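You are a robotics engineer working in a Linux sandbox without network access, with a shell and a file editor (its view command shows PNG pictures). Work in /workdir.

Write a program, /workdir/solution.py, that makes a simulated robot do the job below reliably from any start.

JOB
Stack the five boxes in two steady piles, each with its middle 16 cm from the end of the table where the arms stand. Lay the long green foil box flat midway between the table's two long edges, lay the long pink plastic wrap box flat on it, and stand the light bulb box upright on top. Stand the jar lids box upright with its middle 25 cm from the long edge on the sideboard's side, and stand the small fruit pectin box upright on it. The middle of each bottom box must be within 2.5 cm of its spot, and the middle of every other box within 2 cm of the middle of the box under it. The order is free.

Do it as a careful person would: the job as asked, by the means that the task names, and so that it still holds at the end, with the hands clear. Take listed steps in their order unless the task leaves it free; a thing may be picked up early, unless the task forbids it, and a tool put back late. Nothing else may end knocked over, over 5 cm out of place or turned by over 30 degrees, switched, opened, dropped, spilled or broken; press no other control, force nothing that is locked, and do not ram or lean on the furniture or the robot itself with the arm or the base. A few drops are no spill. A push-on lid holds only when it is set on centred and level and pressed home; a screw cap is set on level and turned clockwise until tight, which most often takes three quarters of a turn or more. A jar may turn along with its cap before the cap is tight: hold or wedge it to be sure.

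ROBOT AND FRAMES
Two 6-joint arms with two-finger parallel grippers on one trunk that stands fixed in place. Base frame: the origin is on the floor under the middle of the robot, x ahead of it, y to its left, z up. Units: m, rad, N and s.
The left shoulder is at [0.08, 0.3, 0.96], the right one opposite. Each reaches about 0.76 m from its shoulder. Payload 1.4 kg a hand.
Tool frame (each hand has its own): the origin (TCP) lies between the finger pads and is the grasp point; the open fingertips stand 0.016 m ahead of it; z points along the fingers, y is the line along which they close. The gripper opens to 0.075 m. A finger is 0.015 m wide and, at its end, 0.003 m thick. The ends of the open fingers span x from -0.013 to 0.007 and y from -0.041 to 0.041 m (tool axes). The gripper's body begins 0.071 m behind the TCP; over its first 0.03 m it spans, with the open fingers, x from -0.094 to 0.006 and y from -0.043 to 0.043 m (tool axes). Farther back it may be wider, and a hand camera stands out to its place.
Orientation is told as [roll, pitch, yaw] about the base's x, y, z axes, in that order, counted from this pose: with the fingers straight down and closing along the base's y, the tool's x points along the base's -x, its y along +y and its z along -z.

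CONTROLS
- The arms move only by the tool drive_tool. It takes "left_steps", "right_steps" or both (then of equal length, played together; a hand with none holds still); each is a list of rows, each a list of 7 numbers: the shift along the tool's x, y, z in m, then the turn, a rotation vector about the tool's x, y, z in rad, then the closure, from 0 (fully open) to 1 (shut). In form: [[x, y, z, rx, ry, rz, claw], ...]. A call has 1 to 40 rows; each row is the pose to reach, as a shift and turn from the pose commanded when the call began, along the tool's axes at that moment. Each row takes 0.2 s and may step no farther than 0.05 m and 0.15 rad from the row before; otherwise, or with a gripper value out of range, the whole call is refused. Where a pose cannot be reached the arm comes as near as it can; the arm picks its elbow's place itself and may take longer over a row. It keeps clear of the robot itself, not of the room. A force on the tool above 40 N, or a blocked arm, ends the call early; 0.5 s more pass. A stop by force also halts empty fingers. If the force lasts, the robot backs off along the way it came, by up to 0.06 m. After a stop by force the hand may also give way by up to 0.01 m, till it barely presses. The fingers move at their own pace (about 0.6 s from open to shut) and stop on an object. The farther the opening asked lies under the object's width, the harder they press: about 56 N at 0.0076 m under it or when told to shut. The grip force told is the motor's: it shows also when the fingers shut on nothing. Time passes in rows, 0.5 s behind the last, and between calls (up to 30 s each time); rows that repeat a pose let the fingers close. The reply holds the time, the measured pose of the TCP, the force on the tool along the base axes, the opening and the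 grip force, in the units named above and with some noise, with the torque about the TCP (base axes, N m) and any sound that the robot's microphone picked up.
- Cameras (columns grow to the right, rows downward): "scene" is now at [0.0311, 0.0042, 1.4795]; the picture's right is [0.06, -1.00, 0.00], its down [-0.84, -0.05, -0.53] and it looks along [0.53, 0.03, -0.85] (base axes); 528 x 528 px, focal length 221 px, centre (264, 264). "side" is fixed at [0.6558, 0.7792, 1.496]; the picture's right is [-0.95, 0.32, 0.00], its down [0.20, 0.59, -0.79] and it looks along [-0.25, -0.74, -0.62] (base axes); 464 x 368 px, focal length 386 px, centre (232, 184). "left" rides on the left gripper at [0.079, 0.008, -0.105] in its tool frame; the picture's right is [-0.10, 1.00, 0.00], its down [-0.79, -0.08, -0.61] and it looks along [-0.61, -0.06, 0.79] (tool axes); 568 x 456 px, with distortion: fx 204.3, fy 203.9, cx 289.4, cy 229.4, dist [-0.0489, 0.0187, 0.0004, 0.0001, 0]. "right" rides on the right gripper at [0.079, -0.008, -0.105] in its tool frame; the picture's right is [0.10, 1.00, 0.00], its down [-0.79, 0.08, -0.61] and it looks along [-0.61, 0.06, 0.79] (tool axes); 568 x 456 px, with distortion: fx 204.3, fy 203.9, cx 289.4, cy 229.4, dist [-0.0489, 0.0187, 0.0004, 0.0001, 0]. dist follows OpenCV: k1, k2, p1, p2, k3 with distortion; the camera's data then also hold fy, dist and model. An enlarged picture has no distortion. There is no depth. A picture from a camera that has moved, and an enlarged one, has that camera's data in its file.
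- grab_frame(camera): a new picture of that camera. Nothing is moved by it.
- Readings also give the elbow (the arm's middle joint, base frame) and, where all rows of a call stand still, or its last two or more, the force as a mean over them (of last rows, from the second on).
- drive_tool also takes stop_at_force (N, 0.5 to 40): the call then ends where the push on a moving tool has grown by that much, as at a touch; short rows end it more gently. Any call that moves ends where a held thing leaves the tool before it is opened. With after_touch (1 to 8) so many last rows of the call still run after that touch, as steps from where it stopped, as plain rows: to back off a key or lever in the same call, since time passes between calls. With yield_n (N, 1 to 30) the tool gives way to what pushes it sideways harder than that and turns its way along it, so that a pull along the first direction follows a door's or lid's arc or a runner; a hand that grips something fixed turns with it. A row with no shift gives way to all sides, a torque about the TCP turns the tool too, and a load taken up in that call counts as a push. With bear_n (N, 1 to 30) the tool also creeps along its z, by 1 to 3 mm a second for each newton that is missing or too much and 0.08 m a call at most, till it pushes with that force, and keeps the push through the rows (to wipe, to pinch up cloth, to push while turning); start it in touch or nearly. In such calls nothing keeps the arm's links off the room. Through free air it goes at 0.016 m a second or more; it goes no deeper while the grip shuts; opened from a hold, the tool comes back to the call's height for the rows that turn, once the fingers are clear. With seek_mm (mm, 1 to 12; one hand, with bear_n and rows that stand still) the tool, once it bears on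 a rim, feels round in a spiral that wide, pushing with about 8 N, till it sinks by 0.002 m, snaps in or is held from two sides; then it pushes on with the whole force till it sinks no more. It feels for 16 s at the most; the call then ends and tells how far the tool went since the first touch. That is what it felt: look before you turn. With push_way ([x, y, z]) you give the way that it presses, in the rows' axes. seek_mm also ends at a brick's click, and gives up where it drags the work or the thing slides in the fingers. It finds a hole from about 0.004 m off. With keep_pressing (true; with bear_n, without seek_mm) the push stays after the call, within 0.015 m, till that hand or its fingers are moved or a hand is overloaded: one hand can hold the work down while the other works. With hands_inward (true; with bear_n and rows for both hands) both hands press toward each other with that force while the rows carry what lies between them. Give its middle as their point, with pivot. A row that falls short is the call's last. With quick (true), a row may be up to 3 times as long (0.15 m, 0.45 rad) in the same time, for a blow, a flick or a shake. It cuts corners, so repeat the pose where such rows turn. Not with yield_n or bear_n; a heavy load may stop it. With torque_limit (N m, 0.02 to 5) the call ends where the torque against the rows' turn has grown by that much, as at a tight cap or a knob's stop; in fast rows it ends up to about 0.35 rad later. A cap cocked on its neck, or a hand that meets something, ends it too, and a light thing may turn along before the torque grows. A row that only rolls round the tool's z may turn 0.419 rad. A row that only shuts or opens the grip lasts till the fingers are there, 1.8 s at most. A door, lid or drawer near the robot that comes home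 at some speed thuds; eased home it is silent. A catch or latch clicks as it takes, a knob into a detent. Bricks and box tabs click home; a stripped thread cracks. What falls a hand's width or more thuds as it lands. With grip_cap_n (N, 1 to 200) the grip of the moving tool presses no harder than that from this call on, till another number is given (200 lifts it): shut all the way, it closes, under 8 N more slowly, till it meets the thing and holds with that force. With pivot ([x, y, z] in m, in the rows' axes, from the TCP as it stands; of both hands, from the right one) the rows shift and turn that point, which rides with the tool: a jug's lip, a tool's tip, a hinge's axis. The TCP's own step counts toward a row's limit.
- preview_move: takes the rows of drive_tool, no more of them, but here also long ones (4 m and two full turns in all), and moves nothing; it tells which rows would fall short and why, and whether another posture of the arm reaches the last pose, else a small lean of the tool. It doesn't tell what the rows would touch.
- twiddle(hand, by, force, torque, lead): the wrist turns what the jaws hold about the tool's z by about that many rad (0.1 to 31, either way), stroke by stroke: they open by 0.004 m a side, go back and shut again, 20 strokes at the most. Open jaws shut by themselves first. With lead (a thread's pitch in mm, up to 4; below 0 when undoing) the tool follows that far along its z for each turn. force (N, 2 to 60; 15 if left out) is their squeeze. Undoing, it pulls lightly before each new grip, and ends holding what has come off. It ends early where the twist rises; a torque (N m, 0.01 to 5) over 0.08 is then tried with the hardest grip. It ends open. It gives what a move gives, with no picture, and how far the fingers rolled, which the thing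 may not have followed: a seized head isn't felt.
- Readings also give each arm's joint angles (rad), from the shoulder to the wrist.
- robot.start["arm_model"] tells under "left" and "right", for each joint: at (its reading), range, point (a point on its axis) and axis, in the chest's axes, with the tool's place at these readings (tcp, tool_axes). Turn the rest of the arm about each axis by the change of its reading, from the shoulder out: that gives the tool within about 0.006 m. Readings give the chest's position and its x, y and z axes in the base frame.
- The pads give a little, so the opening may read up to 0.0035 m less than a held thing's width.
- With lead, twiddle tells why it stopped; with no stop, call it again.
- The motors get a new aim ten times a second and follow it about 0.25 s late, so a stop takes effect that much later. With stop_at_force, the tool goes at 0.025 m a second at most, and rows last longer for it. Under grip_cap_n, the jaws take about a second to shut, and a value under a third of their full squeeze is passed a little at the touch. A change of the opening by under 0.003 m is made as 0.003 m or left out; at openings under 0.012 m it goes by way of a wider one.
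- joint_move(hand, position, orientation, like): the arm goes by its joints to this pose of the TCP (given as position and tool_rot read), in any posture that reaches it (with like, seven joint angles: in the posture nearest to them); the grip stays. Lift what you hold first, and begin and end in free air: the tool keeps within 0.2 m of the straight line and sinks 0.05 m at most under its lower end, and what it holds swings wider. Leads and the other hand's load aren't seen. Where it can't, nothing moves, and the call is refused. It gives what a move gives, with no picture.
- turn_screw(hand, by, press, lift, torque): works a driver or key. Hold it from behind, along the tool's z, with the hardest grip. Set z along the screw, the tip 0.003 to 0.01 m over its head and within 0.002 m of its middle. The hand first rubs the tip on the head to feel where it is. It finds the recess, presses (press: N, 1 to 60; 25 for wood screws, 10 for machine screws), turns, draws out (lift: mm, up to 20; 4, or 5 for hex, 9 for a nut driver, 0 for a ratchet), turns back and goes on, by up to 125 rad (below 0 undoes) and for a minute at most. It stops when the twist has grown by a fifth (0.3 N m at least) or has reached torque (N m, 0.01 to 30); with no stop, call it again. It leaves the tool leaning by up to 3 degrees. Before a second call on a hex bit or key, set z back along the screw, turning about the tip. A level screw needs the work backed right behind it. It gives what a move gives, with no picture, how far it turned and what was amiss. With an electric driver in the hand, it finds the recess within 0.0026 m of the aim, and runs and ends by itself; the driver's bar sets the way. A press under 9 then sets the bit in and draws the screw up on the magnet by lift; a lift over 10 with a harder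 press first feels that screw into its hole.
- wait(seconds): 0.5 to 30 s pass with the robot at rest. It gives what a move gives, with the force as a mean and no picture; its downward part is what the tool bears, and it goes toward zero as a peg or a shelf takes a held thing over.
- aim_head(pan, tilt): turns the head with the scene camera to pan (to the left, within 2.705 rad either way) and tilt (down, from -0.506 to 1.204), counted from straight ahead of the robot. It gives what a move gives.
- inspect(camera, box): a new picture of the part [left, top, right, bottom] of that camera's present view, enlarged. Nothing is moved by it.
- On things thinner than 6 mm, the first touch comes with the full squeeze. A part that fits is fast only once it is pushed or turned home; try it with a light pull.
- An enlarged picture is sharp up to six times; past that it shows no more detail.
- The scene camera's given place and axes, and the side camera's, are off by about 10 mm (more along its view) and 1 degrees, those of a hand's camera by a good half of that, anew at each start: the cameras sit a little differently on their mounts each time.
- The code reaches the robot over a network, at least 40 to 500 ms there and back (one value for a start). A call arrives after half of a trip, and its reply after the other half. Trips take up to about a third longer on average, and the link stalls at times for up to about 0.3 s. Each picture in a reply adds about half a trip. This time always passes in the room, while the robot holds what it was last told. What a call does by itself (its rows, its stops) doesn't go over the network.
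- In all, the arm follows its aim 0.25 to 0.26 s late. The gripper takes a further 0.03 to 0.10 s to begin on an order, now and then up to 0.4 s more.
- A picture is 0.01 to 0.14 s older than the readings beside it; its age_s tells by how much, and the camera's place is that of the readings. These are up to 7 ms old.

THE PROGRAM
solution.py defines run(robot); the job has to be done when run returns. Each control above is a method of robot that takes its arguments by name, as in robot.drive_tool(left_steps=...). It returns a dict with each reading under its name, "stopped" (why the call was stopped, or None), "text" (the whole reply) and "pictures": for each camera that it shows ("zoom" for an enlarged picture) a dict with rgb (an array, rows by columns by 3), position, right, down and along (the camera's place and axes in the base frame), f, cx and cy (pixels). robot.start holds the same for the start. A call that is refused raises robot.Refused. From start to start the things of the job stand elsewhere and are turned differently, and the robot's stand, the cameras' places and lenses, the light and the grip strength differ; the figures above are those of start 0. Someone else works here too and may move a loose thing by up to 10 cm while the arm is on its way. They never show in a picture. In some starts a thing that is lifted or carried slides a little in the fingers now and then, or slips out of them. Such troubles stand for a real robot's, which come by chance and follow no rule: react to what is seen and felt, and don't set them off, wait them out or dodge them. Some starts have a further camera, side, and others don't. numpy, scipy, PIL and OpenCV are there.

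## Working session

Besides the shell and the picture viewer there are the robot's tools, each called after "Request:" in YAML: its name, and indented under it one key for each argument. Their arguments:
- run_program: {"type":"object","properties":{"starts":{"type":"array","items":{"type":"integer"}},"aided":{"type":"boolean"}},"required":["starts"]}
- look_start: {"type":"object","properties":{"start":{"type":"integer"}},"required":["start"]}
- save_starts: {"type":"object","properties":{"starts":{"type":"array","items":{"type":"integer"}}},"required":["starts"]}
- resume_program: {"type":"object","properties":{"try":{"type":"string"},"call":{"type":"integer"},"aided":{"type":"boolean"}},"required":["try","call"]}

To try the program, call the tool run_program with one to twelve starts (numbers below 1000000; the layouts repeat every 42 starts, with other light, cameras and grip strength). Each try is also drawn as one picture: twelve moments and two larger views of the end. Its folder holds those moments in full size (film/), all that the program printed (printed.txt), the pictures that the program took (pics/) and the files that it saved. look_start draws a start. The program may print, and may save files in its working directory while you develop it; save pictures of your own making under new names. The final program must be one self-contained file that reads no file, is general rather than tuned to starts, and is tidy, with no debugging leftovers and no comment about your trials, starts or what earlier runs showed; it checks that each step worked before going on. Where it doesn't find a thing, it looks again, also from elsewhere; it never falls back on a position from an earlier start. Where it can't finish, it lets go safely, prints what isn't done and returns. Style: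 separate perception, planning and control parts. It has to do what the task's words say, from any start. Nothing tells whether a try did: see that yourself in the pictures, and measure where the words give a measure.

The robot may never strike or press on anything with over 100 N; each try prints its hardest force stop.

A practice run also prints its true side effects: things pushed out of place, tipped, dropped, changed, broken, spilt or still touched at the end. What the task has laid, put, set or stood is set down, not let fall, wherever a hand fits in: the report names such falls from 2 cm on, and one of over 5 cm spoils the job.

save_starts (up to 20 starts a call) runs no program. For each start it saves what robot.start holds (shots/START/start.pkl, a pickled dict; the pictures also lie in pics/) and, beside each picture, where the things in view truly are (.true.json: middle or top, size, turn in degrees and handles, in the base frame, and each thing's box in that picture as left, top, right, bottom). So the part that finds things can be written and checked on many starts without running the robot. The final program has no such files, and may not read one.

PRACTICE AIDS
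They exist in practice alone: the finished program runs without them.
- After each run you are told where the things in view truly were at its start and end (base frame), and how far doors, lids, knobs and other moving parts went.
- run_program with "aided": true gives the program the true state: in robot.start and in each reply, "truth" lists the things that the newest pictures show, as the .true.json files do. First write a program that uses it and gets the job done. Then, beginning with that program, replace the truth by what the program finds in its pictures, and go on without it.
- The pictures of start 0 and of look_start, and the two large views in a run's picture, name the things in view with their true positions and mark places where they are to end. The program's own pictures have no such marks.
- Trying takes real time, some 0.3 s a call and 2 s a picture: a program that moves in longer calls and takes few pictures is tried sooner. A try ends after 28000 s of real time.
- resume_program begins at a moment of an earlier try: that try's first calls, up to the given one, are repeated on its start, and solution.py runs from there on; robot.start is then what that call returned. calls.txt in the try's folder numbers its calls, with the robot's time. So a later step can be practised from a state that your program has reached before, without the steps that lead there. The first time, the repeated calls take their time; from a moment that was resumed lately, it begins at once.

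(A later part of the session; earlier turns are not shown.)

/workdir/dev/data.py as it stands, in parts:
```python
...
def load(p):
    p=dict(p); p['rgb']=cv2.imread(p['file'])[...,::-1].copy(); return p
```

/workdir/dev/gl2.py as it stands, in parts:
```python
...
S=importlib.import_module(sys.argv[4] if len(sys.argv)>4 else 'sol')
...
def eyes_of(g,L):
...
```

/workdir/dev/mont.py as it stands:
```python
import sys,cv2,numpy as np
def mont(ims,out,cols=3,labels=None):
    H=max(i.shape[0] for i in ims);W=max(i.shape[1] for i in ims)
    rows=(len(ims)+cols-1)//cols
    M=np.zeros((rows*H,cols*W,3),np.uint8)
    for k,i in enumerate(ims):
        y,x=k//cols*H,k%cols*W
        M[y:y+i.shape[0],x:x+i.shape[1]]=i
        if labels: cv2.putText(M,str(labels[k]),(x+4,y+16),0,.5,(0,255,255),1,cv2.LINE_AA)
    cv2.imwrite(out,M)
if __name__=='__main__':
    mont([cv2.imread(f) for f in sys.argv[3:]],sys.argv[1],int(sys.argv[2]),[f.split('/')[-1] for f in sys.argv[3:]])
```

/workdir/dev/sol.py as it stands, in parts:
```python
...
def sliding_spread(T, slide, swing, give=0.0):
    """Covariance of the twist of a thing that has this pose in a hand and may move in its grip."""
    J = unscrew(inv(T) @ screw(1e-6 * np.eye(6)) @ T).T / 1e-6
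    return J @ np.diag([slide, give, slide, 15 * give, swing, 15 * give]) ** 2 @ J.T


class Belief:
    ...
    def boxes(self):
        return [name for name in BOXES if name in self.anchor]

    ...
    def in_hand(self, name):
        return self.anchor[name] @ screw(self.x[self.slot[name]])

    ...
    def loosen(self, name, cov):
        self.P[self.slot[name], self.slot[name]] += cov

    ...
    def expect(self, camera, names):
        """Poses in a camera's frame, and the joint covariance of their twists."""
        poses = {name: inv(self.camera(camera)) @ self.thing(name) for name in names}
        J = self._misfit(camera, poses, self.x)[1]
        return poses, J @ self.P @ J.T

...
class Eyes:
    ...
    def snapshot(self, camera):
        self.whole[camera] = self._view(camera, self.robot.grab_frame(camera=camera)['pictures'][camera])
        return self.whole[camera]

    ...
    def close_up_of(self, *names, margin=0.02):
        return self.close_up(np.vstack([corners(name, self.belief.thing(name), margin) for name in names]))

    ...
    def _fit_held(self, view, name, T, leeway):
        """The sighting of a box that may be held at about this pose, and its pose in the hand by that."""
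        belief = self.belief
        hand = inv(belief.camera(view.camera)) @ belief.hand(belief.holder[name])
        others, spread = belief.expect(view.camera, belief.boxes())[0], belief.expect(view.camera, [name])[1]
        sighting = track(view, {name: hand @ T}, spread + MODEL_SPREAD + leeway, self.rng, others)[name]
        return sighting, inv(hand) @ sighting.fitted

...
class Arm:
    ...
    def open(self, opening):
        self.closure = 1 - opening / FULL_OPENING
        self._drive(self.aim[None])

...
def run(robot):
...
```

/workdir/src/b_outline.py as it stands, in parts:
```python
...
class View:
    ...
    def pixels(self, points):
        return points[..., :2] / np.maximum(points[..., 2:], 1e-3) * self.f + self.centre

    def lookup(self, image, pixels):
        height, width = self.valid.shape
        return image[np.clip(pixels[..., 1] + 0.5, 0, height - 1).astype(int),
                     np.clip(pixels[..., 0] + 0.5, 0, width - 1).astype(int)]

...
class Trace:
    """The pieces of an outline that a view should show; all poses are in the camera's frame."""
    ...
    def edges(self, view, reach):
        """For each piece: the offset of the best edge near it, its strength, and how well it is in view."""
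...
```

```bash
cd /workdir; cat src/f_control.py; cat dev/gl2.py dev/gl3.py dev/gl4.py
```

```text
# ======================================================================================
# Control
# ======================================================================================

FAST, STEADY, SLOW = 0.026, 0.016, 0.007      # way per row, in m
GRIP_FORCE = {'foil': 35, 'wrap': 35, 'lids': 22, 'pectin': 18, 'bulbs': 12}
TOUCH_FORCE = 18
MOST_MOVES = 36
MOST_SETBACKS = 6


class Trouble(Exception):
    """A step did not work; the job looks again and plans anew."""


class Slip(Trouble):
    """A box has slid in the fingers, or out of them; the same move may well work next time."""


def resampled(q, lengths, at):
    return np.stack([np.interp(at, lengths, joint) for joint in q.T], axis=1)


class Arm:
    """Drives one arm, aiming each joint ahead by as much as its friction and the load hold it back."""

    FRICTION = np.array([0.0035, 0.009, 0.008, 0.005, 0.005, 0.004])     # rad
    GIVE = np.array([0.0125, 0.0125, 0.0125, 0.1, 0.1, 0.1])             # rad per N m

    def __init__(self, robot, belief, side):
        self.robot, self.belief, self.side, self.model = robot, belief, side, belief.arms[side]
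        sign = 1 if side == 'left' else -1
        self.parked = tool_pose((0.2, sign * 0.52, 1.04), (0, -0.1, sign * 1.0))
        self.aim, self.closure, self.trim = self.reading(), 0.0, np.zeros(6)

    def reading(self):
        return self.model.forward(self.belief.joints[self.side])

    def _drive(self, aims, **options):
        steps = inv(self.aim) @ aims
        rows = np.column_stack([place(steps), rotvec(axes(steps)), np.full(len(aims), self.closure)])
        try:
            reply = self.robot.drive_tool(**{self.side + '_steps': rows.tolist()}, **options)
        except self.robot.Refused as refusal:
            raise Trouble(f'a move was refused: {refusal}') from refusal
        self.belief.read(reply)
        self.aim = self.reading() if reply['stopped'] else aims[-1]
        return not reply['stopped']

    def _balanced(self, q):
        """The aims at which the joints would rest at these readings if they had no friction."""
        return q + self.trim - self.GIVE * (self.belief.torques(self.side, q) - self.model.torques(q))

    def follow(self, way, pace, free=True, **options):
        """Pass through joint readings, gently at both ends. Returns whether nothing stopped the arm."""
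        q = resampled(way, np.arange(len(way)), np.linspace(0, len(way) - 1, 8 * len(way)))
        q, now = self._balanced(q), self.model.inverse(self.aim)[0]
        leads = [now - q[0]]
        for step in np.diff(q, axis=0):
            leads.append(np.clip(leads[-1] + 4 * step, -self.FRICTION, self.FRICTION))
        q = q + leads
        lengths = way_lengths(self.model.forward(q)) + 1e-9 * np.arange(len(q))
        ends = np.linspace(0, lengths[-1], int(lengths[-1] / min(37 * pace, 0.6)) + 2)
        for start, end in zip(ends, ends[1:]):
            count = int((end - start) / pace) + 3
            speeds = np.minimum(np.minimum(np.arange(count) + 1, count - np.arange(count)), 3)
            at = start + (end - start) * np.cumsum(speeds) / speeds.sum()
            if not self._drive(self.model.forward(resampled(q, lengths, at)), **options):
                return False
        if free:
            self.trim = np.clip(self.trim + 0.5 * (way[-1] - self.belief.joints[self.side]), -0.025, 0.025)
        return True

    def lower_aim(self, by):
        self._drive(shifted(self.aim, np.outer([0.5, 1], -by * UP)))

    def sink(self):
        """Lower the hand until something bears it."""
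        for _ in range(60):
            if self.reading()[2, 3] - self.aim[2, 3] < 0.006:
                self.lower_aim(0.005)

    def rest(self, seconds):
        self.belief.read(self.robot.wait(seconds=seconds))

    def relax(self):
        """Stop pushing against whatever the hand touches."""
        self._drive(between(self.aim, self.model.forward(self._balanced(self.belief.joints[self.side])), [0.5, 1]))

    def open(self, opening):
        self.closure = 1 - opening / FULL_OPENING
        self._drive(self.aim[None])

    def grip(self, force):
        """Meet a thing softly, then squeeze."""
        self.closure = 1.0
        for cap in (7, force):
            self._drive(np.array([self.aim] * 3), grip_cap_n=cap)

    def come_to_rest(self):
        """Take up the parked pose from nearby; this also sets the arm's aim to a known value."""
        try:
            self.belief.read(self.robot.joint_move(
                hand=self.side, position=place(self.parked).tolist(), orientation=tool_rpy(self.parked).tolist()))
            self.aim, self.trim = self.parked, np.zeros(6)
        except self.robot.Refused:
            pass

    def clear_the_view(self):
        """Before anything is known: straight up over all boxes, then aside."""
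        start = self.reading()
        raised = between(start, shifted(start, max(0.99 - start[2, 3], 0.01) * UP), np.linspace(0, 1, 10))
        parked = self.model.inverse(self.parked)[0]
        if not (self.follow(self.model.inverse(raised)[0], STEADY)
                and self.follow(np.linspace(self.belief.joints[self.side], parked, 20), FAST)):
            raise Trouble(f'the {self.side} arm cannot leave its place')
        self.come_to_rest()


class Hand:
    """The checked steps by which one hand moves a box."""

    def __init__(self, arm, eyes, planner):
        self.arm, self.eyes, self.planner = arm, eyes, planner
        self.side, self.belief = arm.side, arm.belief
        self.grip_width = self.grip_depth = 0.0
        self.origin = None      # where the held box was taken from
        self.way_out = 0.0      # how far the fingers have to back off to be clear of a box

    # ---- moving

    def pose(self):
        return self.belief.hand(self.side)

    def _follow(self, way, pace, **options):
        if way is None:
            raise Trouble(f'the {self.side} hand has no way to where it should go')
        unstopped = self.arm.follow(way, pace, **options)
        self._check_hold()
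        return unstopped

    def _check_hold(self):
        held = self.belief.held_by(self.side)
        if held and self.belief.opening[self.side] < self.grip_width - 0.008:
            self.belief.forget(held)
            self.arm.open(min(self.grip_width + 0.012, FULL_OPENING))
            self.way_out = 0.07
            raise Slip(f'the {held} box slipped out of the fingers')

    def travel(self, goal, margin):
        if not self._follow(self.planner.route(self.side, goal, margin), FAST):
            raise Trouble(f'the {self.side} arm met something on its way')

    def reach(self, goal, tolerance=0.002):
        """Go straight to a pose in free air, and correct what the joints leave."""
        for _ in range(3):
            if distance(self.pose(), goal) > tolerance and not self._follow(self.planner.line(self.side, goal), SLOW):
                raise Trouble(f'the {self.side} hand met something')

    def feel_towards(self, goal):
        """Go straight to a pose, stopping at a touch."""
        return self._follow(self.planner.line(self.side, goal), SLOW, free=False, stop_at_force=TOUCH_FORCE)

    def withdraw(self):
        """Back the open fingers off whatever they are round, and park."""
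        if self.way_out:
            way = self.planner.line(self.side, self.planner.way_back(self.side, self.way_out))
            self.way_out = 0.0
            if way is not None:
                self._follow(way, SLOW)
        for margin in (0.05, 0.035, 0.02):
            parked = self.belief.hand(self.side, q=self.arm.model.inverse(self.arm.parked)[0])
            way = self.planner.route(self.side, parked, margin)
            if way is not None and self._follow(way, FAST):
                return self.arm.come_to_rest()
        raise Trouble(f'the {self.side} arm cannot get back to its place')

    # ---- looking

    def look_from_above(self, earlier):
        """Take a picture from a new high place."""
        for goal in self.planner.viewpoints(self.side, earlier):
            way = self.planner.route(self.side, goal, 0.06)
            if way is not None:
                earlier.append(way[-1])
                self._follow(way, FAST)
                return self.eyes.snapshot(self.side)
        raise Trouble(f'the {self.side} hand has no place to look from')

    def calibrate(self):
        """Learn where the hand truly is by looking at its fingers, and at the boxes from several sides."""
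        earlier, fitted, mounted = [], 0, self.eyes.calibrate_mount(self.side)
        while (fitted < 4 or not mounted) and len(earlier) < 9:
            sightings = self.eyes.observe(self.look_from_above(earlier), tries=3 if fitted < 2 else 1)
            fitted += sum(s.good for s in sightings.values()) >= 2
            mounted = mounted or self.eyes.calibrate_mount(self.side)
        self.withdraw()

    def confirm(self, name, around=()):
        """Make sure that a box is where it is thought to be, and that those around it have not gone."""
        for view_around in (around, (name, *around)):
            seen, gone = self.eyes.glance(self.side, view_around)
            if name in seen and not gone & set(around):
                return
        raise Trouble(f'the {min(gone & set(around), default=name)} box is not where it was')

    # ---- taking

    def take(self, move):
        name, belief = move.name, self.belief
        planned = belief.thing(name)

        def tool(back):
            if distance(planned, belief.thing(name)) > 0.02:
                raise Trouble(f'the {name} box has been moved')
            return backed(belief.thing(name) @ move.grasp, back)

        self.arm.open(move.opening)
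        self.travel(self.planner.hover(self.side, tool(move.back)), 0.035)
        self.confirm(name)
        self.reach(tool(move.back), 0.005)
        self.confirm(name, around=[name])
        if not self.planner.can_enter(move):
            raise Trouble(f'there is no room for the fingers at the {name} box')
        self.reach(tool(move.back), 0.003)
        self.way_out = move.back
        for allowed in (0.006, 0.008, 0.012):
            self.feel_towards(tool(0))
            self.confirm(name)
            if self.pose()[2, 3] - tool(0)[2, 3] < allowed and distance(self.pose(), tool(0)) < 0.015:
                return self._grip(name, move.opening)
        raise Trouble(f'the fingers did not get round the {name} box')

    def _grip(self, name, opening):
        self.arm.grip(GRIP_FORCE[name])
        if abs(self.belief.opening[self.side] - 2 * resting_frame(name, self.belief.thing(name))[1][1]) > 0.007:
            self.arm.open(opening)
            raise Trouble(f'the fingers did not close on the {name} box')
        self.origin = self.belief.thing(name)
        self.belief.attach(name, self.side)
        self.grip_width, self.grip_depth = self.belief.opening[self.side], self._depth_on(name)

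    def _depth_on(self, name):
        T = self.belief.thing(name)
        frame, half = resting_frame(name, T)
        return half[2] - place(inv(T @ frame) @ self.pose())[2]

    # ---- carrying and setting down

    def _holding(self, target, height):
        tool = self.planner.holding(self.side, target, height)
        if tool is None:
            raise Trouble(f'the {self.side} hand cannot hold its box over that place')
        return tool

    def _carry_towards(self, tool):
        """Returns whether the hand is there; it stops for a look before a climb."""
        way, whole = self.planner.carrying_route(self.side, tool)
        if not self._follow(way, STEADY):
            raise Trouble(f'the {self.side} arm met something on its way')
        return whole

    def _drags(self, cloth, way):
        """Whether the placemat follows the held box on a short way."""
        has_moved = self.eyes.watch_cloth(cloth)
        self.reach(self.planner.tug(self.side, cloth, way), 0.008)
        return has_moved()

    def _peel(self, cloth):
        """Raise the box's end in stages, so that a clinging placemat drops off by its own weight."""
        for height in (0.09, 0.11, 0.135):
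            self.reach(self.planner.peeling(self.side, cloth, height), 0.01)
            self.arm.rest(15)

    def lift(self, cloth):
        """Raise the gripped box a little, free of the cloth that it may lie on."""
        name = self.belief.held_by(self.side)
        self.reach(self.planner.lifted(self.side, self.pose()), 0.008)
        self.confirm(name, [name])
        lifted = self.pose()
        if cloth is not None and self._drags(cloth, 0.016):
            self.reach(lifted, 0.008)
            self._peel(cloth)
            self.reach(lifted, 0.008)
            self.confirm(name, [name])
            if self._drags(cloth, 0.05):
                raise Trouble(f'a placemat clings to the {name} box')

    def put(self, target, planned):
        """Carry the lifted box to a pose in the planned layout, following its support, and set it down."""
        belief, planner, name = self.belief, self.planner, self.belief.held_by(self.side)
        support = planned.support_under(name, target)
        around = [name] if support == 'table' else [name, support]

        def goal():
            under = belief.thing(support)
            T = levelled(name, under @ inv(planned.things[support]) @ target, top_of(support, under))
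            if distance(T, target) > 0.02 or not planner.layout().is_free(name, T):
                raise Trouble(f'the place for the {name} box has changed')
            return T

        for _ in range(5):
            if self.grip_depth - self._depth_on(name) > max(0.4 * self.grip_depth, 0.008):
                raise Slip(f'the {name} box has slid too far in the fingers')
            there = self._carry_towards(self._holding(goal(), carrying_height(name, target)))
            self.confirm(name, around)
            if there:
                break
        else:
            raise Trouble(f'the {name} box does not get to its place')
        for view_around in ((), around, around):
            self.reach(self._holding(goal(), 0.012), 0.004)
            self.confirm(name, view_around)
            if distance(self.pose(), self._holding(goal(), 0.012)) < 0.012:
                break
        self.reach(self._holding(goal(), 0.012), 0.003)
        felt = self._touch_down(self._holding(goal(), 0.0))
        self.confirm(name, [name])
        miss = place(belief.thing(name)) - place(goal())
        if abs(miss[2]) > (0.012 if felt else 0.004) or norm(miss[:2]) > 0.015:
            raise Trouble(f'the {name} box does not rest in its place')
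        self._let_go()

    def _touch_down(self, tool, beyond=0.012):
        """Lower the held box until the hand stays well above its aim, which shows that the box rests."""
        self.feel_towards(shifted(tool, -0.004 * UP))
        for aim in np.arange(tool[2, 3] - 0.004, tool[2, 3] - beyond - 0.02, -0.005):
            if self.pose()[2, 3] - aim > 0.011:
                return True
            if self.pose()[2, 3] < tool[2, 3] - beyond:
                break
            self.arm.lower_aim(0.005)
        return False

    def _let_go(self):
        name = self.belief.held_by(self.side)
        self.belief.detach(name, self.planner.layout().floor_under(name, self.belief.thing(name)))
        opening, self.way_out = self.planner.release(self.side, name)
        self.arm.relax()
        self.arm.open(opening)
        self.eyes.glance(self.side)

    def put_anywhere(self):
        """Be rid of a held box safely: right below, where it came from, or on a free spot."""
        name = self.belief.held_by(self.side)
        for target in self.planner.refuges(name, self.origin):
            try:
                for _ in range(3):
                    if norm(place(target)[:2] - place(self.belief.thing(name))[:2]) > 0.015:
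                        self._carry_towards(self._holding(target, carrying_height(name, target)))
                self.eyes.glance(self.side, [name])
                self.reach(self._holding(target, 0.006), 0.005)
                self._touch_down(self._holding(target, 0.0), beyond=0.03)
                return self._let_go()
            except Trouble:
                if not self.belief.held_by(self.side):
                    return
        self.arm.sink()
        self._let_go()


class Job:
    def __init__(self, robot):
        self.belief = Belief(robot.start)
        self.eyes, self.planner = Eyes(robot, self.belief), Planner(self.belief)
        self.hands = {side: Hand(Arm(robot, self.belief, side), self.eyes, self.planner) for side in SIDES}
        self.setbacks = dict.fromkeys(BOXES, 0)

    def prepare(self):
        for hand in self.hands.values():
            hand.arm.clear_the_view()
        if not self.eyes.locate_table():
            raise Trouble('the table was not found')
        self.eyes.survey()
        for hand in self.hands.values():
            hand.calibrate()

    def look_round(self, closely=()):
        """Survey the table, and seek what the head does not see with the hands' cameras."""
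        self.eyes.survey(closely)
        for hand in self.hands.values():
            earlier = []
            while self.belief.missing() and len(earlier) < 3:
                self.eyes.search_view(hand.look_from_above(earlier))
            if earlier:
                hand.withdraw()

    def next_move(self):
        layout = self.planner.layout()
        for name in layout.unplaced():
            if (name in layout.boxes and (SUPPORT[name] == 'table' or layout.is_placed(SUPPORT[name]))
                    and self.setbacks[name] < MOST_SETBACKS):
                self.planner.variety = np.clip(self.setbacks[name] - 1, 0, 3)
                move = self.planner.next_move(name)
                if move:
                    return name, move
        return None, None

    def carry_out(self, name, move):
        """Make one move towards placing the named box, and leave the hand empty and parked."""
        hand, planned, cloth = self.hands[move.side], self.planner.layout(), self.eyes.cloth_beside(move.name)
        try:
            hand.take(move)
            hand.lift(cloth)
            hand.put(move.target, planned)
        except Trouble as trouble:
            print(f'Planning anew: {trouble}.')
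            self.setbacks[name] += not isinstance(trouble, Slip)
            if self.belief.held_by(move.side):
                hand.put_anywhere()
        hand.withdraw()

    def work(self):
        self.prepare()
        self.look_round()
        for _ in range(MOST_MOVES):
            name, move = self.next_move()
            if move is None:
                return
            self.carry_out(name, move)
            self.look_round(closely=[move.name])

    def stand_down(self):
        """Set down whatever is held, and take both hands clear."""
        for side, hand in self.hands.items():
            with suppress(Trouble):
                if self.belief.held_by(side):
                    hand.put_anywhere()
                if 'table' in self.belief.anchor:
                    hand.withdraw()

    def unfinished(self):
        return self.planner.layout().unplaced() if 'table' in self.belief.anchor else BOXES


def run(robot):
    job = Job(robot)
    try:
        job.work()
    except Trouble as trouble:
        print(f'Giving up: {trouble}.')
        job.stand_down()
    undone = job.unfinished()
    print(f'Not in place: {", ".join(undone)}.' if undone else 'Both piles stand.')
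"""gl2.py k n [tag] [-m module]: scores glance on the saved looks"""
import sys,glob,pickle,copy,importlib,numpy as np,data
sys.path.insert(0,'vers')
np.set_printoptions(precision=0,suppress=True,linewidth=200)
S=importlib.import_module(sys.argv[4] if len(sys.argv)>4 else 'sol')
def errors(g,T):
    t=g['truth']; d=S.place(T)-g['off']-t['centre']; tilt=np.degrees(np.arccos(np.abs(T[2,:3]).max())); tt=t['tilt'] if t['tilt']<45 else abs(90-t['tilt'])
    return d*1000,tilt,tt
def eyes_of(g,L):
    b=S.Belief(L[0][2]); vars(b).update(copy.deepcopy(g['belief']))
    class Rob:
        k=g['i']-1
        def call(s,**kw):
            s.k+=1; r=dict(L[s.k][2]); r['pictures']={c:data.load(p) for c,p in r['pictures'].items()}; return r
        grab_frame=inspect=call
    e=S.Eyes.__new__(S.Eyes); e.robot,e.belief,e.rng,e.gains=Rob(),b,np.random.default_rng(0),g['gains']
    e.whole={'scene':S.View(data.load(L[0][2]['pictures']['scene']))}; e.find=lambda *a,**k:set()
    return e
if __name__=='__main__':
    k,n=int(sys.argv[1]),int(sys.argv[2]); res=[]
    for f in sorted(glob.glob('gl/*.pkl'))[k::n]:
        G=pickle.load(open(f,'rb')); L=data.log(G[0]['run'])
        for g in G:
            e=eyes_of(g,L); pre=errors(g,e.belief.thing(g['held'])); jump=[]; op=e.belief.put
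            e.belief.put=lambda *a,**k:(jump.append(1),op(*a,**k))
            seen,gone=e.glance(g['side'],g['around']); post=errors(g,e.belief.thing(g['held']))
            res.append((g['run'],g['i'],g['held'],bool(g['around']),pre,post,bool(jump),g['held'] in seen))
    pickle.dump(res,open(f'/tmp/gl_{sys.argv[3]}_{k}.pkl','wb'))
import sys,glob,pickle,numpy as np
np.set_printoptions(precision=0,suppress=True,linewidth=200)
R=sorted([r for f in glob.glob(f'/tmp/gl_{sys.argv[1]}_*.pkl') for r in pickle.load(open(f,'rb'))],key=lambda r:r[:2])
def bad(e): return max(np.linalg.norm(e[0]),abs(e[1]-e[2])*1.5)
print(len(R),'looks; jumps',sum(r[6] for r in R),'unseen',sum(not r[7] for r in R),'post>7',sum(bad(r[5])>7 for r in R),'pre>7',sum(bad(r[4])>7 for r in R))
for r in R:
    if bad(r[5])>float(sys.argv[2]) or r[6] and len(sys.argv)>3: print(r[0],r[1],r[2],'head'*r[3],f'pre {r[4][0]} t{r[4][1]:.0f}/{r[4][2]} post {r[5][0]} t{r[5][1]:.0f}','JUMP'*r[6],'UNSEEN'*(not r[7]))
"""gl4.py run:call ...: draws the fit at the believed pose"""
import sys,pickle,numpy as np,cv2,data,replay
a=sys.argv[1:]; sys.argv=sys.argv[:1]
import gl2; S=gl2.S
from mont import mont
ims=[];lab=[]
for x in a:
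    run,i,*h=x.split(':'); run=run.replace('_','_start'); g=[g for g in pickle.load(open(f'gl/{run}.pkl','rb')) if g['i']==int(i)][0]; e=gl2.eyes_of(g,data.log(run)); n=g['held']
    vs=[e.snapshot(g['side'])]+([e.close_up_of(*g['around'],margin=.08)] if g['around'] else [])
    e.belief.loosen(n,S.sliding_spread(e.belief.in_hand(n),.002,.03,.0005))
    for v in vs[:1+len(h)]:
        s=e._fit_held(v,n,e.belief.in_hand(n),0.)[0]; P=e.belief.expect(v.camera,e.belief.boxes())[0]|{n:s.fitted}
        im=cv2.resize(np.clip(v.rgb[...,::-1],0,255).astype(np.uint8),None,fx=2,fy=2,interpolation=cv2.INTER_CUBIC); im[cv2.resize(v.valid,None,fx=2,fy=2)<.5,0]=140
        t=S.Trace(v,n,P); d,st,seen=t.edges(v,2)
        for p,dd,b,c,cr in zip(t.pixels,d,st,seen,t.crease):
            if np.abs(p).max()<2000 and not cr: cv2.circle(im,tuple(int(v) for v in (p*2+.5)),3 if c==1 else 2,(0,255,0) if b>0 and abs(dd)<1.5 else (0,0,255) if c else (255,255,0),-1,cv2.LINE_AA)
        c=np.clip(np.median(t.pixels,axis=0)*2,260,np.array(im.shape[1::-1])-260).astype(int)
        ims.append(cv2.resize(im[c[1]-260:c[1]+260,c[0]-260:c[0]+260],None,fx=.75,fy=.75,interpolation=cv2.INTER_AREA)); lab.append(f'{x} {s.seen:.0f}/{s.share:.2f}')
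mont(ims,'/workdir/v/m.png',4,lab)
```

```bash
cd /workdir/dev; ls /tmp/gl_* ; python3 gl3.py a 8; cat ed.py; cat build.sh
```

```text
/tmp/gl_a_0.pkl
/tmp/gl_a_1.pkl
1312 looks; jumps 118 unseen 26 post>7 44 pre>7 72
014_start27 219 pectin head pre [-3.  0. 21.] t0/2 post [-1. -0. 22.] t1  
014_start27 297 bulbs head pre [ 3. -0. -1.] t0/1 post [ 4.  1. -9.] t4 JUMP 
014_start28 55 foil head pre [-12.  -0.  -2.] t0/1 post [-12.  -1.  -1.] t0  
014_start28 59 foil  pre [-15.  -2.  -3.] t0/1 post [-15.  -1.  -2.] t1  
014_start28 125 lids head pre [21.  8. 15.] t0/4 post [16.  2. 12.] t1 JUMP 
014_start31 199 pectin  pre [-0.  0. -0.] t0/1 post [-3. -0. -9.] t12 JUMP 
014_start31 207 pectin head pre [  1.  -1. -11.] t2/9 post [ 1.  0. -7.] t1  
014_start32 204 pectin head pre [ 0.  2. -7.] t2/3 post [ -1.  -1. -11.] t13 JUMP 
014_start36 249 pectin  pre [2. 1. 0.] t0/1 post [-1.  1. -9.] t10 JUMP 
014_start59 259 bulbs head pre [-2. -1. -1.] t1/0 post [  4.   1. -11.] t4 JUMP 
014_start61 201 pectin head pre [-1. -2.  1.] t1/2 post [ 3. -4. -9.] t4 JUMP 
021_start44 256 bulbs head pre [ 0. -2.  0.] t0/1 post [  7.   3. -13.] t4 JUMP 
021_start44 259 bulbs head pre [  8.   2. -12.] t0/4 post [  8.   2. -12.] t0  
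021_start50 239 bulbs  pre [-3. -2.  0.] t0/1 post [  3.   1. -11.] t5 JUMP 
021_start50 241 bulbs head pre [  4.  -0. -10.] t0/4 post [  5.   1. -11.] t1  
021_start50 249 bulbs head pre [  6.   0. -12.] t2/1 post [  5.   0. -13.] t0  
021_start52 237 bulbs head pre [-0. -2.  0.] t0/0 post [ 12.   2. -19.] t6 JUMP 
021_start52 239 bulbs head pre [ 12.   2. -19.] t7/0 post [ 12.   2. -19.] t6  
022_start54 69 foil head pre [ 1.  3. -2.] t0/0 post [-4.  5. -8.] t5 JUMP 
022_start62 98 foil  pre [14. -3. -1.] t0/1 post [14. -1. -1.] t1  
022_start62 105 foil head pre [16.  2. -1.] t2/0 post [13.  1. -2.] t1  
022_start63 106 foil head pre [  3.  -2. -16.] t1/7 post [  2.   1. -18.] t1  
022_start63 113 foil head pre [  2.   1. -16.] t1/7 post [  1.   1. -17.] t1  UNSEEN
022_start63 115 foil head pre [ 19.   1. -18.] t7/7 post [ 19.   1. -18.] t7  
023_start68 223 pectin head pre [ 2.  0. -1.] t1/0 post [  9.   0. -17.] t3 JUMP 
023_start69 262 bulbs head pre [3. 1. 0.] t0/0 post [ 7.  3. -5.] t0 JUMP 
023_start69 265 bulbs head pre [10.  2. -4.] t0/0 post [ 9.  2. -4.] t1  
023_start69 269 bulbs  pre [ 9.  3. -4.] t0/1 post [ 9.  3. -4.] t0  
023_start69 274 bulbs head pre [10.  3. -4.] t1/0 post [ 8.  2. -2.] t0  
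def sub(f,old,new,count=1):
    p='/workdir/src/'+f; s=open(p).read()
    assert old in s,('NOT FOUND',f,old[:60]); open(p,'w').write(s.replace(old,new,count))
def between(f,a,b,new):
    p='/workdir/src/'+f; s=open(p).read(); i=s.index(a); j=s.index(b,i) if b else len(s); open(p,'w').write(s[:i]+new+s[j:])
#!/bin/bash
# build.sh [run|final]: joins the parts into dev/sol.py and solution.py
cd /workdir; cat src/[a-z]_*.py > dev/sol.py
v=$(md5sum dev/sol.py | cut -c1-8); mkdir -p dev/vers; cp dev/sol.py dev/vers/s_$v.py
if [ "$1" = final ]; then cp dev/sol.py solution.py; elif [ "$1" = run ]; then (cat dev/sol.py dev/rec.py; echo "_VERSION='s_$v'") > solution.py; fi
echo s_$v
```

```bash
cd /workdir/dev; export OMP_NUM_THREADS=1 OPENBLAS_NUM_THREADS=1; cat > gl5.py <<'E'
"""gl5.py run:call ...: colours at the pieces that miss"""
import sys,pickle,numpy as np,cv2,data,replay
a=sys.argv[1:]; sys.argv=sys.argv[:1]
import gl2; S=gl2.S
np.set_printoptions(precision=0,suppress=True,linewidth=220)
for x in a:
    run,i,*h=x.split(':'); run=run.replace('_','_start'); g=[g for g in pickle.load(open(f'gl/{run}.pkl','rb')) if g['i']==int(i)][0]; e=gl2.eyes_of(g,data.log(run)); n=g['held']
    vs=[e.snapshot(g['side'])]+([e.close_up_of(*g['around'],margin=.08)] if g['around'] else [])
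    e.belief.loosen(n,S.sliding_spread(e.belief.in_hand(n),.002,.03,.0005))
    for v in vs[:1+len(h)]:
        s=e._fit_held(v,n,e.belief.in_hand(n),0.)[0]; P=e.belief.expect(v.camera,e.belief.boxes())[0]|{n:s.fitted}
        t=S.Trace(v,n,P); d,st,seen=t.edges(v,2); print(x,v.camera,round(s.seen),round(s.share,2))
        for k in range(len(d)):
            if seen[k] and not t.crease[k] and not(st[k]>0 and abs(d[k])<1.5):
                at=t.pixels[k]+np.outer([-5,-2.5,2.5,5],t.normal[k]); c=v.lookup(v.rgb,at)
                print('  ',t.point[k]*1000,'L'*int(t.lengthwise[k]),seen[k],round(t.length[k],1),*c,(v.lookup(v.paints,at[1])*10),f'{d[k]:.1f} {st[k]:.2f}')
E
python3 gl5.py 021_52:237 023_68:223 014_36:249 021_50:239 | head -120
```

```text
021_52:237 left 641 0.48
   [ 60. -28.  57.]  1.0 6.4 [140. 122.  93.] [156. 136. 104.] [140. 148. 122.] [119. 145. 125.] [ 0.  0. 10.  0.  0.  0.] -2.0 0.00
   [ 60. -22.  57.]  1.0 6.4 [140. 122.  94.] [152. 135. 103.] [158. 159. 131.] [119. 153. 136.] [ 0.  0. 10.  0.  0.  0.] -2.0 0.00
   [ 60. -17.  57.]  1.0 6.4 [131. 114.  87.] [151. 131. 100.] [141. 132. 106.] [90. 90. 75.] [ 0.  0. 10.  0.  0.  0.] -2.0 0.00
   [ 60. -11.  57.]  1.0 6.4 [128. 110.  83.] [140. 122.  93.] [148. 133. 107.] [56. 52. 45.] [ 0.  0. 10.  0.  0.  0.] -2.0 0.00
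   [60. -6. 57.]  1.0 6.4 [123. 106.  80.] [137. 119.  90.] [133. 119.  94.] [54. 49. 41.] [ 0.  0. 10.  0.  0.  0.] -2.0 0.00
   [60.  0. 57.]  1.0 6.5 [118. 100.  75.] [144. 124.  95.] [144. 121.  96.] [108.  81.  64.] [ 0.  0. 10.  0.  0.  0.] -2.0 0.00
   [60.  6. 57.]  1.0 6.5 [115.  98.  73.] [134. 116.  88.] [169. 148. 117.] [123.  96.  77.] [ 0.  0. 10.  0.  0.  0.] -2.2 0.10
   [60. 11. 57.]  1.0 6.5 [100.  84.  61.] [143. 125.  95.] [194. 167. 119.] [194. 161.  99.] [ 0.  0. 10.  0.  0.  0.] -2.0 0.00
   [60. 17. 57.]  1.0 6.5 [93. 79. 57.] [134. 116.  88.] [204. 178. 131.] [200. 164.  98.] [ 0.  0. 10.  0.  0.  0.] -2.0 0.00
   [60. 22. 57.]  1.0 6.5 [105.  89.  66.] [155. 137. 105.] [219. 194. 142.] [203. 167.  98.] [ 0.  0. 10.  0.  0.  0.] -2.0 0.00
   [60. 28. 57.]  1.0 6.6 [98. 82. 59.] [179. 160. 125.] [218. 188. 132.] [203. 168. 100.] [ 0.  0. 10.  0.  0.  0.] -2.0 0.00
   [-57. -31.  57.] L 1.0 10.0 [124. 106.  82.] [235. 217. 180.] [240. 182. 167.] [237. 147. 152.] [ 1.  0. 10.  0.  0.  0.] 2.1 0.43
   [-51. -31.  57.] L 1.0 8.7 [269. 256. 216.] [270. 258. 217.] [266. 227. 203.] [240. 153. 158.] [ 2.  0. 10.  0.  0.  0.] -2.0 0.00
   [ 51. -31.  57.] L 1.0 1.9 [142. 123.  94.] [147. 130.  99.] [101. 115.  94.] [ 95. 111.  92.] [ 0.  0. 10.  0.  0.  0.] 1.8 0.35
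   [ 57. -31.  57.] L 1.0 1.8 [144. 126.  96.] [155. 136. 103.] [112. 126. 103.] [ 95. 116.  98.] [ 0.  0. 10.  0.  0.  0.] 1.8 0.37
023_68:223 right 247 0.88
   [ 40. -11.  50.]  1.0 8.0 [43. 32. 26.] [51. 38. 30.] [162. 134.  91.] [187. 154. 101.] [ 0.  0.  0. 10.  7.  0.] -2.0 0.00
   [40. -5. 50.]  1.0 8.0 [49. 39. 33.] [54. 42. 32.] [181. 149. 102.] [190. 157. 103.] [ 0.  0.  0. 10.  9.  0.] -2.0 0.00
   [40.  0. 50.]  1.0 8.0 [47. 37. 29.] [57. 43. 35.] [169. 141.  96.] [194. 160. 107.] [ 0.  0.  0. 10.  8.  0.] -2.0 0.00
   [40.  5. 50.]  1.0 7.9 [45. 36. 29.] [59. 46. 37.] [180. 149. 101.] [190. 159. 110.] [ 0.  0.  0. 10.  9.  0.] -2.0 0.00
   [40. 11. 50.]  1.0 7.9 [40. 30. 24.] [51. 41. 32.] [108.  88.  75.] [139. 116. 108.] [ 0.  0.  0. 10. 10.  0.] 0.0 0.00
014_36:249 right 272 0.56
   [-40. -14. -35.]  0.25 6.1 [227. 175. 140.] [171. 132. 102.] [120.  93.  71.] [65. 40. 24.] [ 0.  0. 10.  4.  0.  0.] -2.0 0.00
   [-40. -14. -30.]  0.25 6.5 [225. 173. 137.] [180. 136. 105.] [113.  87.  67.] [58. 33. 20.] [ 0.  0. 10.  3.  0.  0.] -2.0 0.00
   [-40. -14. -24.]  0.25 6.8 [218. 167. 132.] [167. 127.  97.] [92. 65. 46.] [61. 34. 21.] [ 0.  0. 10.  5.  0.  0.] 2.1 0.22
   [-40. -14. -18.]  0.25 7.2 [225. 173. 137.] [153. 114.  86.] [79. 50. 33.] [67. 37. 22.] [ 0.  0. 10.  8.  0.  0.] 1.7 0.19
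   [-40. -14.   5.]  1.0 9.3 [217. 164. 128.] [158. 113.  80.] [90. 52. 36.] [85. 50. 35.] [ 0.  0. 10.  8.  0.  0.] -1.8 0.47
   [-40. -14.  11.]  1.0 10.0 [223. 171. 134.] [149. 106.  73.] [116.  86.  50.] [127.  97.  58.] [ 0.  0. 10.  9.  0.  0.] -2.0 0.00
   [-40. -14.  16.]  1.0 10.7 [225. 173. 135.] [173. 130.  87.] [159. 124.  72.] [158. 124.  71.] [ 0.  0. 10.  1.  0.  0.] -2.0 0.00
   [-40. -14.  22.]  1.0 11.5 [215. 162. 126.] [170. 110.  82.] [135.  51.  40.] [134.  46.  38.] [0. 0. 2. 9. 0. 0.] -2.0 0.00
   [-40.  14. -47.]  0.25 5.6 [222. 188. 158.] [230. 198. 167.] [236. 205. 174.] [177. 140. 109.] [ 0.  0. 10.  0.  0.  0.] -2.3 0.13
   [-40.  14. -41.]  0.25 5.8 [225. 174. 139.] [226. 180. 145.] [165. 124.  90.] [148. 101.  66.] [ 0.  0. 10.  0.  0.  0.] 2.2 0.24
   [-40.   5. -50.]  0.25 9.6 [194. 161. 133.] [198. 169. 142.] [226. 194. 163.] [235. 204. 171.] [ 0.  0. 10.  0.  0.  0.] -1.6 0.13
   [-40.  11. -50.]  0.25 9.5 [216. 181. 150.] [222. 190. 160.] [241. 212. 180.] [247. 219. 186.] [ 0.  0. 10.  0.  0.  0.] -2.0 0.00
   [-40.  -5.  31.]  1.0 15.0 [227. 175. 137.] [228. 176. 138.] [179. 112.  80.] [132.  48.  19.] [ 0.  0. 10.  0.  0.  0.] -2.0 0.00
   [-40.   0.  31.]  1.0 14.8 [226. 174. 136.] [226. 173. 137.] [177. 108.  78.] [129.  42.  12.] [ 0.  0. 10.  0.  0.  0.] -2.0 0.00
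   [-40.  11.  31.]  1.0 14.6 [232. 179. 143.] [232. 179. 143.] [165.  90.  61.] [134.  44.  14.] [ 0.  0. 10.  0.  0.  0.] -2.0 0.00
   [40. -5. 50.]  1.0 8.4 [35. 28. 24.] [39. 31. 26.] [115.  93.  65.] [161. 131.  89.] [ 0.  0.  0. 10.  9.  0.] -2.0 0.00
   [40.  0. 50.]  1.0 8.4 [33. 26. 22.] [38. 30. 24.] [107.  87.  70.] [143. 120. 104.] [ 0.  0.  0. 10. 10.  0.] -2.0 0.00
   [40.  5. 50.]  1.0 8.3 [33. 26. 21.] [38. 28. 23.] [104.  83.  72.] [132. 109.  99.] [ 0.  0.  0. 10.  8.  0.] -2.0 0.00
   [40. 11. 50.]  0.25 8.3 [28. 23. 18.] [40. 30. 23.] [82. 59. 42.] [127.  89.  60.] [ 0.  0.  0. 10.  7.  0.] -2.0 0.00
021_50:239 left 688 0.46
   [-60. -28.  57.]  1.0 17.9 [260. 255. 237.] [168. 156. 131.] [65. 55. 45.] [63. 53. 45.] [ 1.  0. 10.  0.  0.  0.] -2.1 0.55
   [-60.  -6.  57.]  1.0 18.7 [262. 253. 223.] [185. 167. 136.] [56. 48. 41.] [55. 47. 41.] [ 0.  0. 10.  0.  0.  0.] -2.0 0.55
   [-60.   0.  57.]  1.0 19.0 [259. 245. 206.] [208. 189. 156.] [56. 48. 40.] [52. 44. 38.] [ 0.  0. 10.  0.  0.  0.] -2.1 0.55
   [-60.   6.  57.]  1.0 19.2 [253. 232. 188.] [221. 199. 159.] [55. 46. 39.] [53. 44. 38.] [ 0.  0. 10.  0.  0.  0.] -2.0 0.55
   [-60.  11.  57.]  1.0 19.4 [257. 239. 199.] [182. 161. 129.] [52. 43. 38.] [53. 44. 38.] [ 0.  0. 10.  0.  0.  0.] -2.0 0.54
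   [ 60. -28.  57.]  1.0 6.7 [105.  90.  68.] [112.  95.  72.] [156. 135. 107.] [197. 174. 151.] [0. 0. 7. 1. 3. 0.] -2.0 0.00
   [ 60. -22.  57.]  1.0 6.8 [105.  90.  68.] [115.  99.  75.] [171. 150. 125.] [203. 181. 160.] [0. 0. 8. 1. 2. 0.] -2.0 0.00
   [ 60. -17.  57.]  1.0 6.8 [106.  90.  68.] [113.  97.  71.] [191. 172. 146.] [203. 183. 162.] [0. 0. 8. 0. 3. 0.] 2.3 0.14
   [ 60. -11.  57.]  1.0 6.8 [105.  89.  67.] [111.  95.  71.] [169. 149. 121.] [193. 171. 148.] [0. 0. 7. 0. 3. 0.] -2.0 0.00
   [60. -6. 57.]  1.0 6.8 [99. 85. 64.] [107.  91.  68.] [192. 172. 144.] [211. 190. 166.] [0. 0. 6. 1. 4. 0.] 2.3 0.14
   [60.  0. 57.]  1.0 6.9 [92. 79. 59.] [99. 82. 62.] [150. 129. 101.] [202. 180. 157.] [0. 0. 3. 3. 7. 0.] -2.0 0.00
   [60.  6. 57.]  1.0 6.9 [84. 70. 53.] [98. 81. 59.] [178. 156. 126.] [201. 179. 153.] [0. 0. 2. 2. 7. 0.] 2.0 0.12
   [60. 11. 57.]  1.0 6.9 [75. 60. 44.] [92. 75. 54.] [184. 162. 133.] [161. 140. 116.] [0. 0. 0. 3. 9. 0.] 1.8 0.11
   [60. 17. 57.]  1.0 7.0 [69. 56. 41.] [83. 68. 48.] [164. 142. 110.] [189. 159. 127.] [ 0.  0.  0.  2. 10.  0.] 2.2 0.12
   [60. 22. 57.]  1.0 7.0 [64. 53. 37.] [89. 74. 52.] [165. 136.  98.] [191. 151. 104.] [0. 0. 0. 0. 9. 0.] -1.0 0.00
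   [60. 28. 57.]  1.0 7.0 [63. 52. 35.] [82. 68. 47.] [154. 129.  94.] [195. 153. 105.] [ 0.  0.  0.  0. 10.  0.] -2.0 0.00
   [-57. -31.  57.] L 1.0 10.7 [66. 56. 45.] [79. 66. 49.] [259. 251. 235.] [185. 164. 148.] [ 0.  0.  0.  2. 10.  0.] -1.0 0.00
   [ 51. -31.  57.] L 1.0 1.7 [102.  87.  66.] [115.  99.  74.] [160. 137. 111.] [209. 182. 154.] [0. 0. 8. 0. 3. 0.] -2.0 0.00
   [ 57. -31.  57.] L 1.0 1.6 [106.  91.  70.] [114.  97.  73.] [193. 167. 139.] [216. 191. 165.] [0. 0. 8. 1. 3. 0.] 2.1 0.14
   [-57.  31.  57.] L 1.0 9.9 [53. 42. 32.] [69. 55. 38.] [258. 244. 211.] [91. 73. 54.] [ 0.  0.  0.  2. 10.  0.] -2.0 0.00
   [57. 31. 57.] L 1.0 1.4 [70. 57. 39.] [83. 70. 49.] [162. 132.  93.] [194. 153. 104.] [ 0.  0.  0.  0. 10.  0.] -2.0 0.00
```

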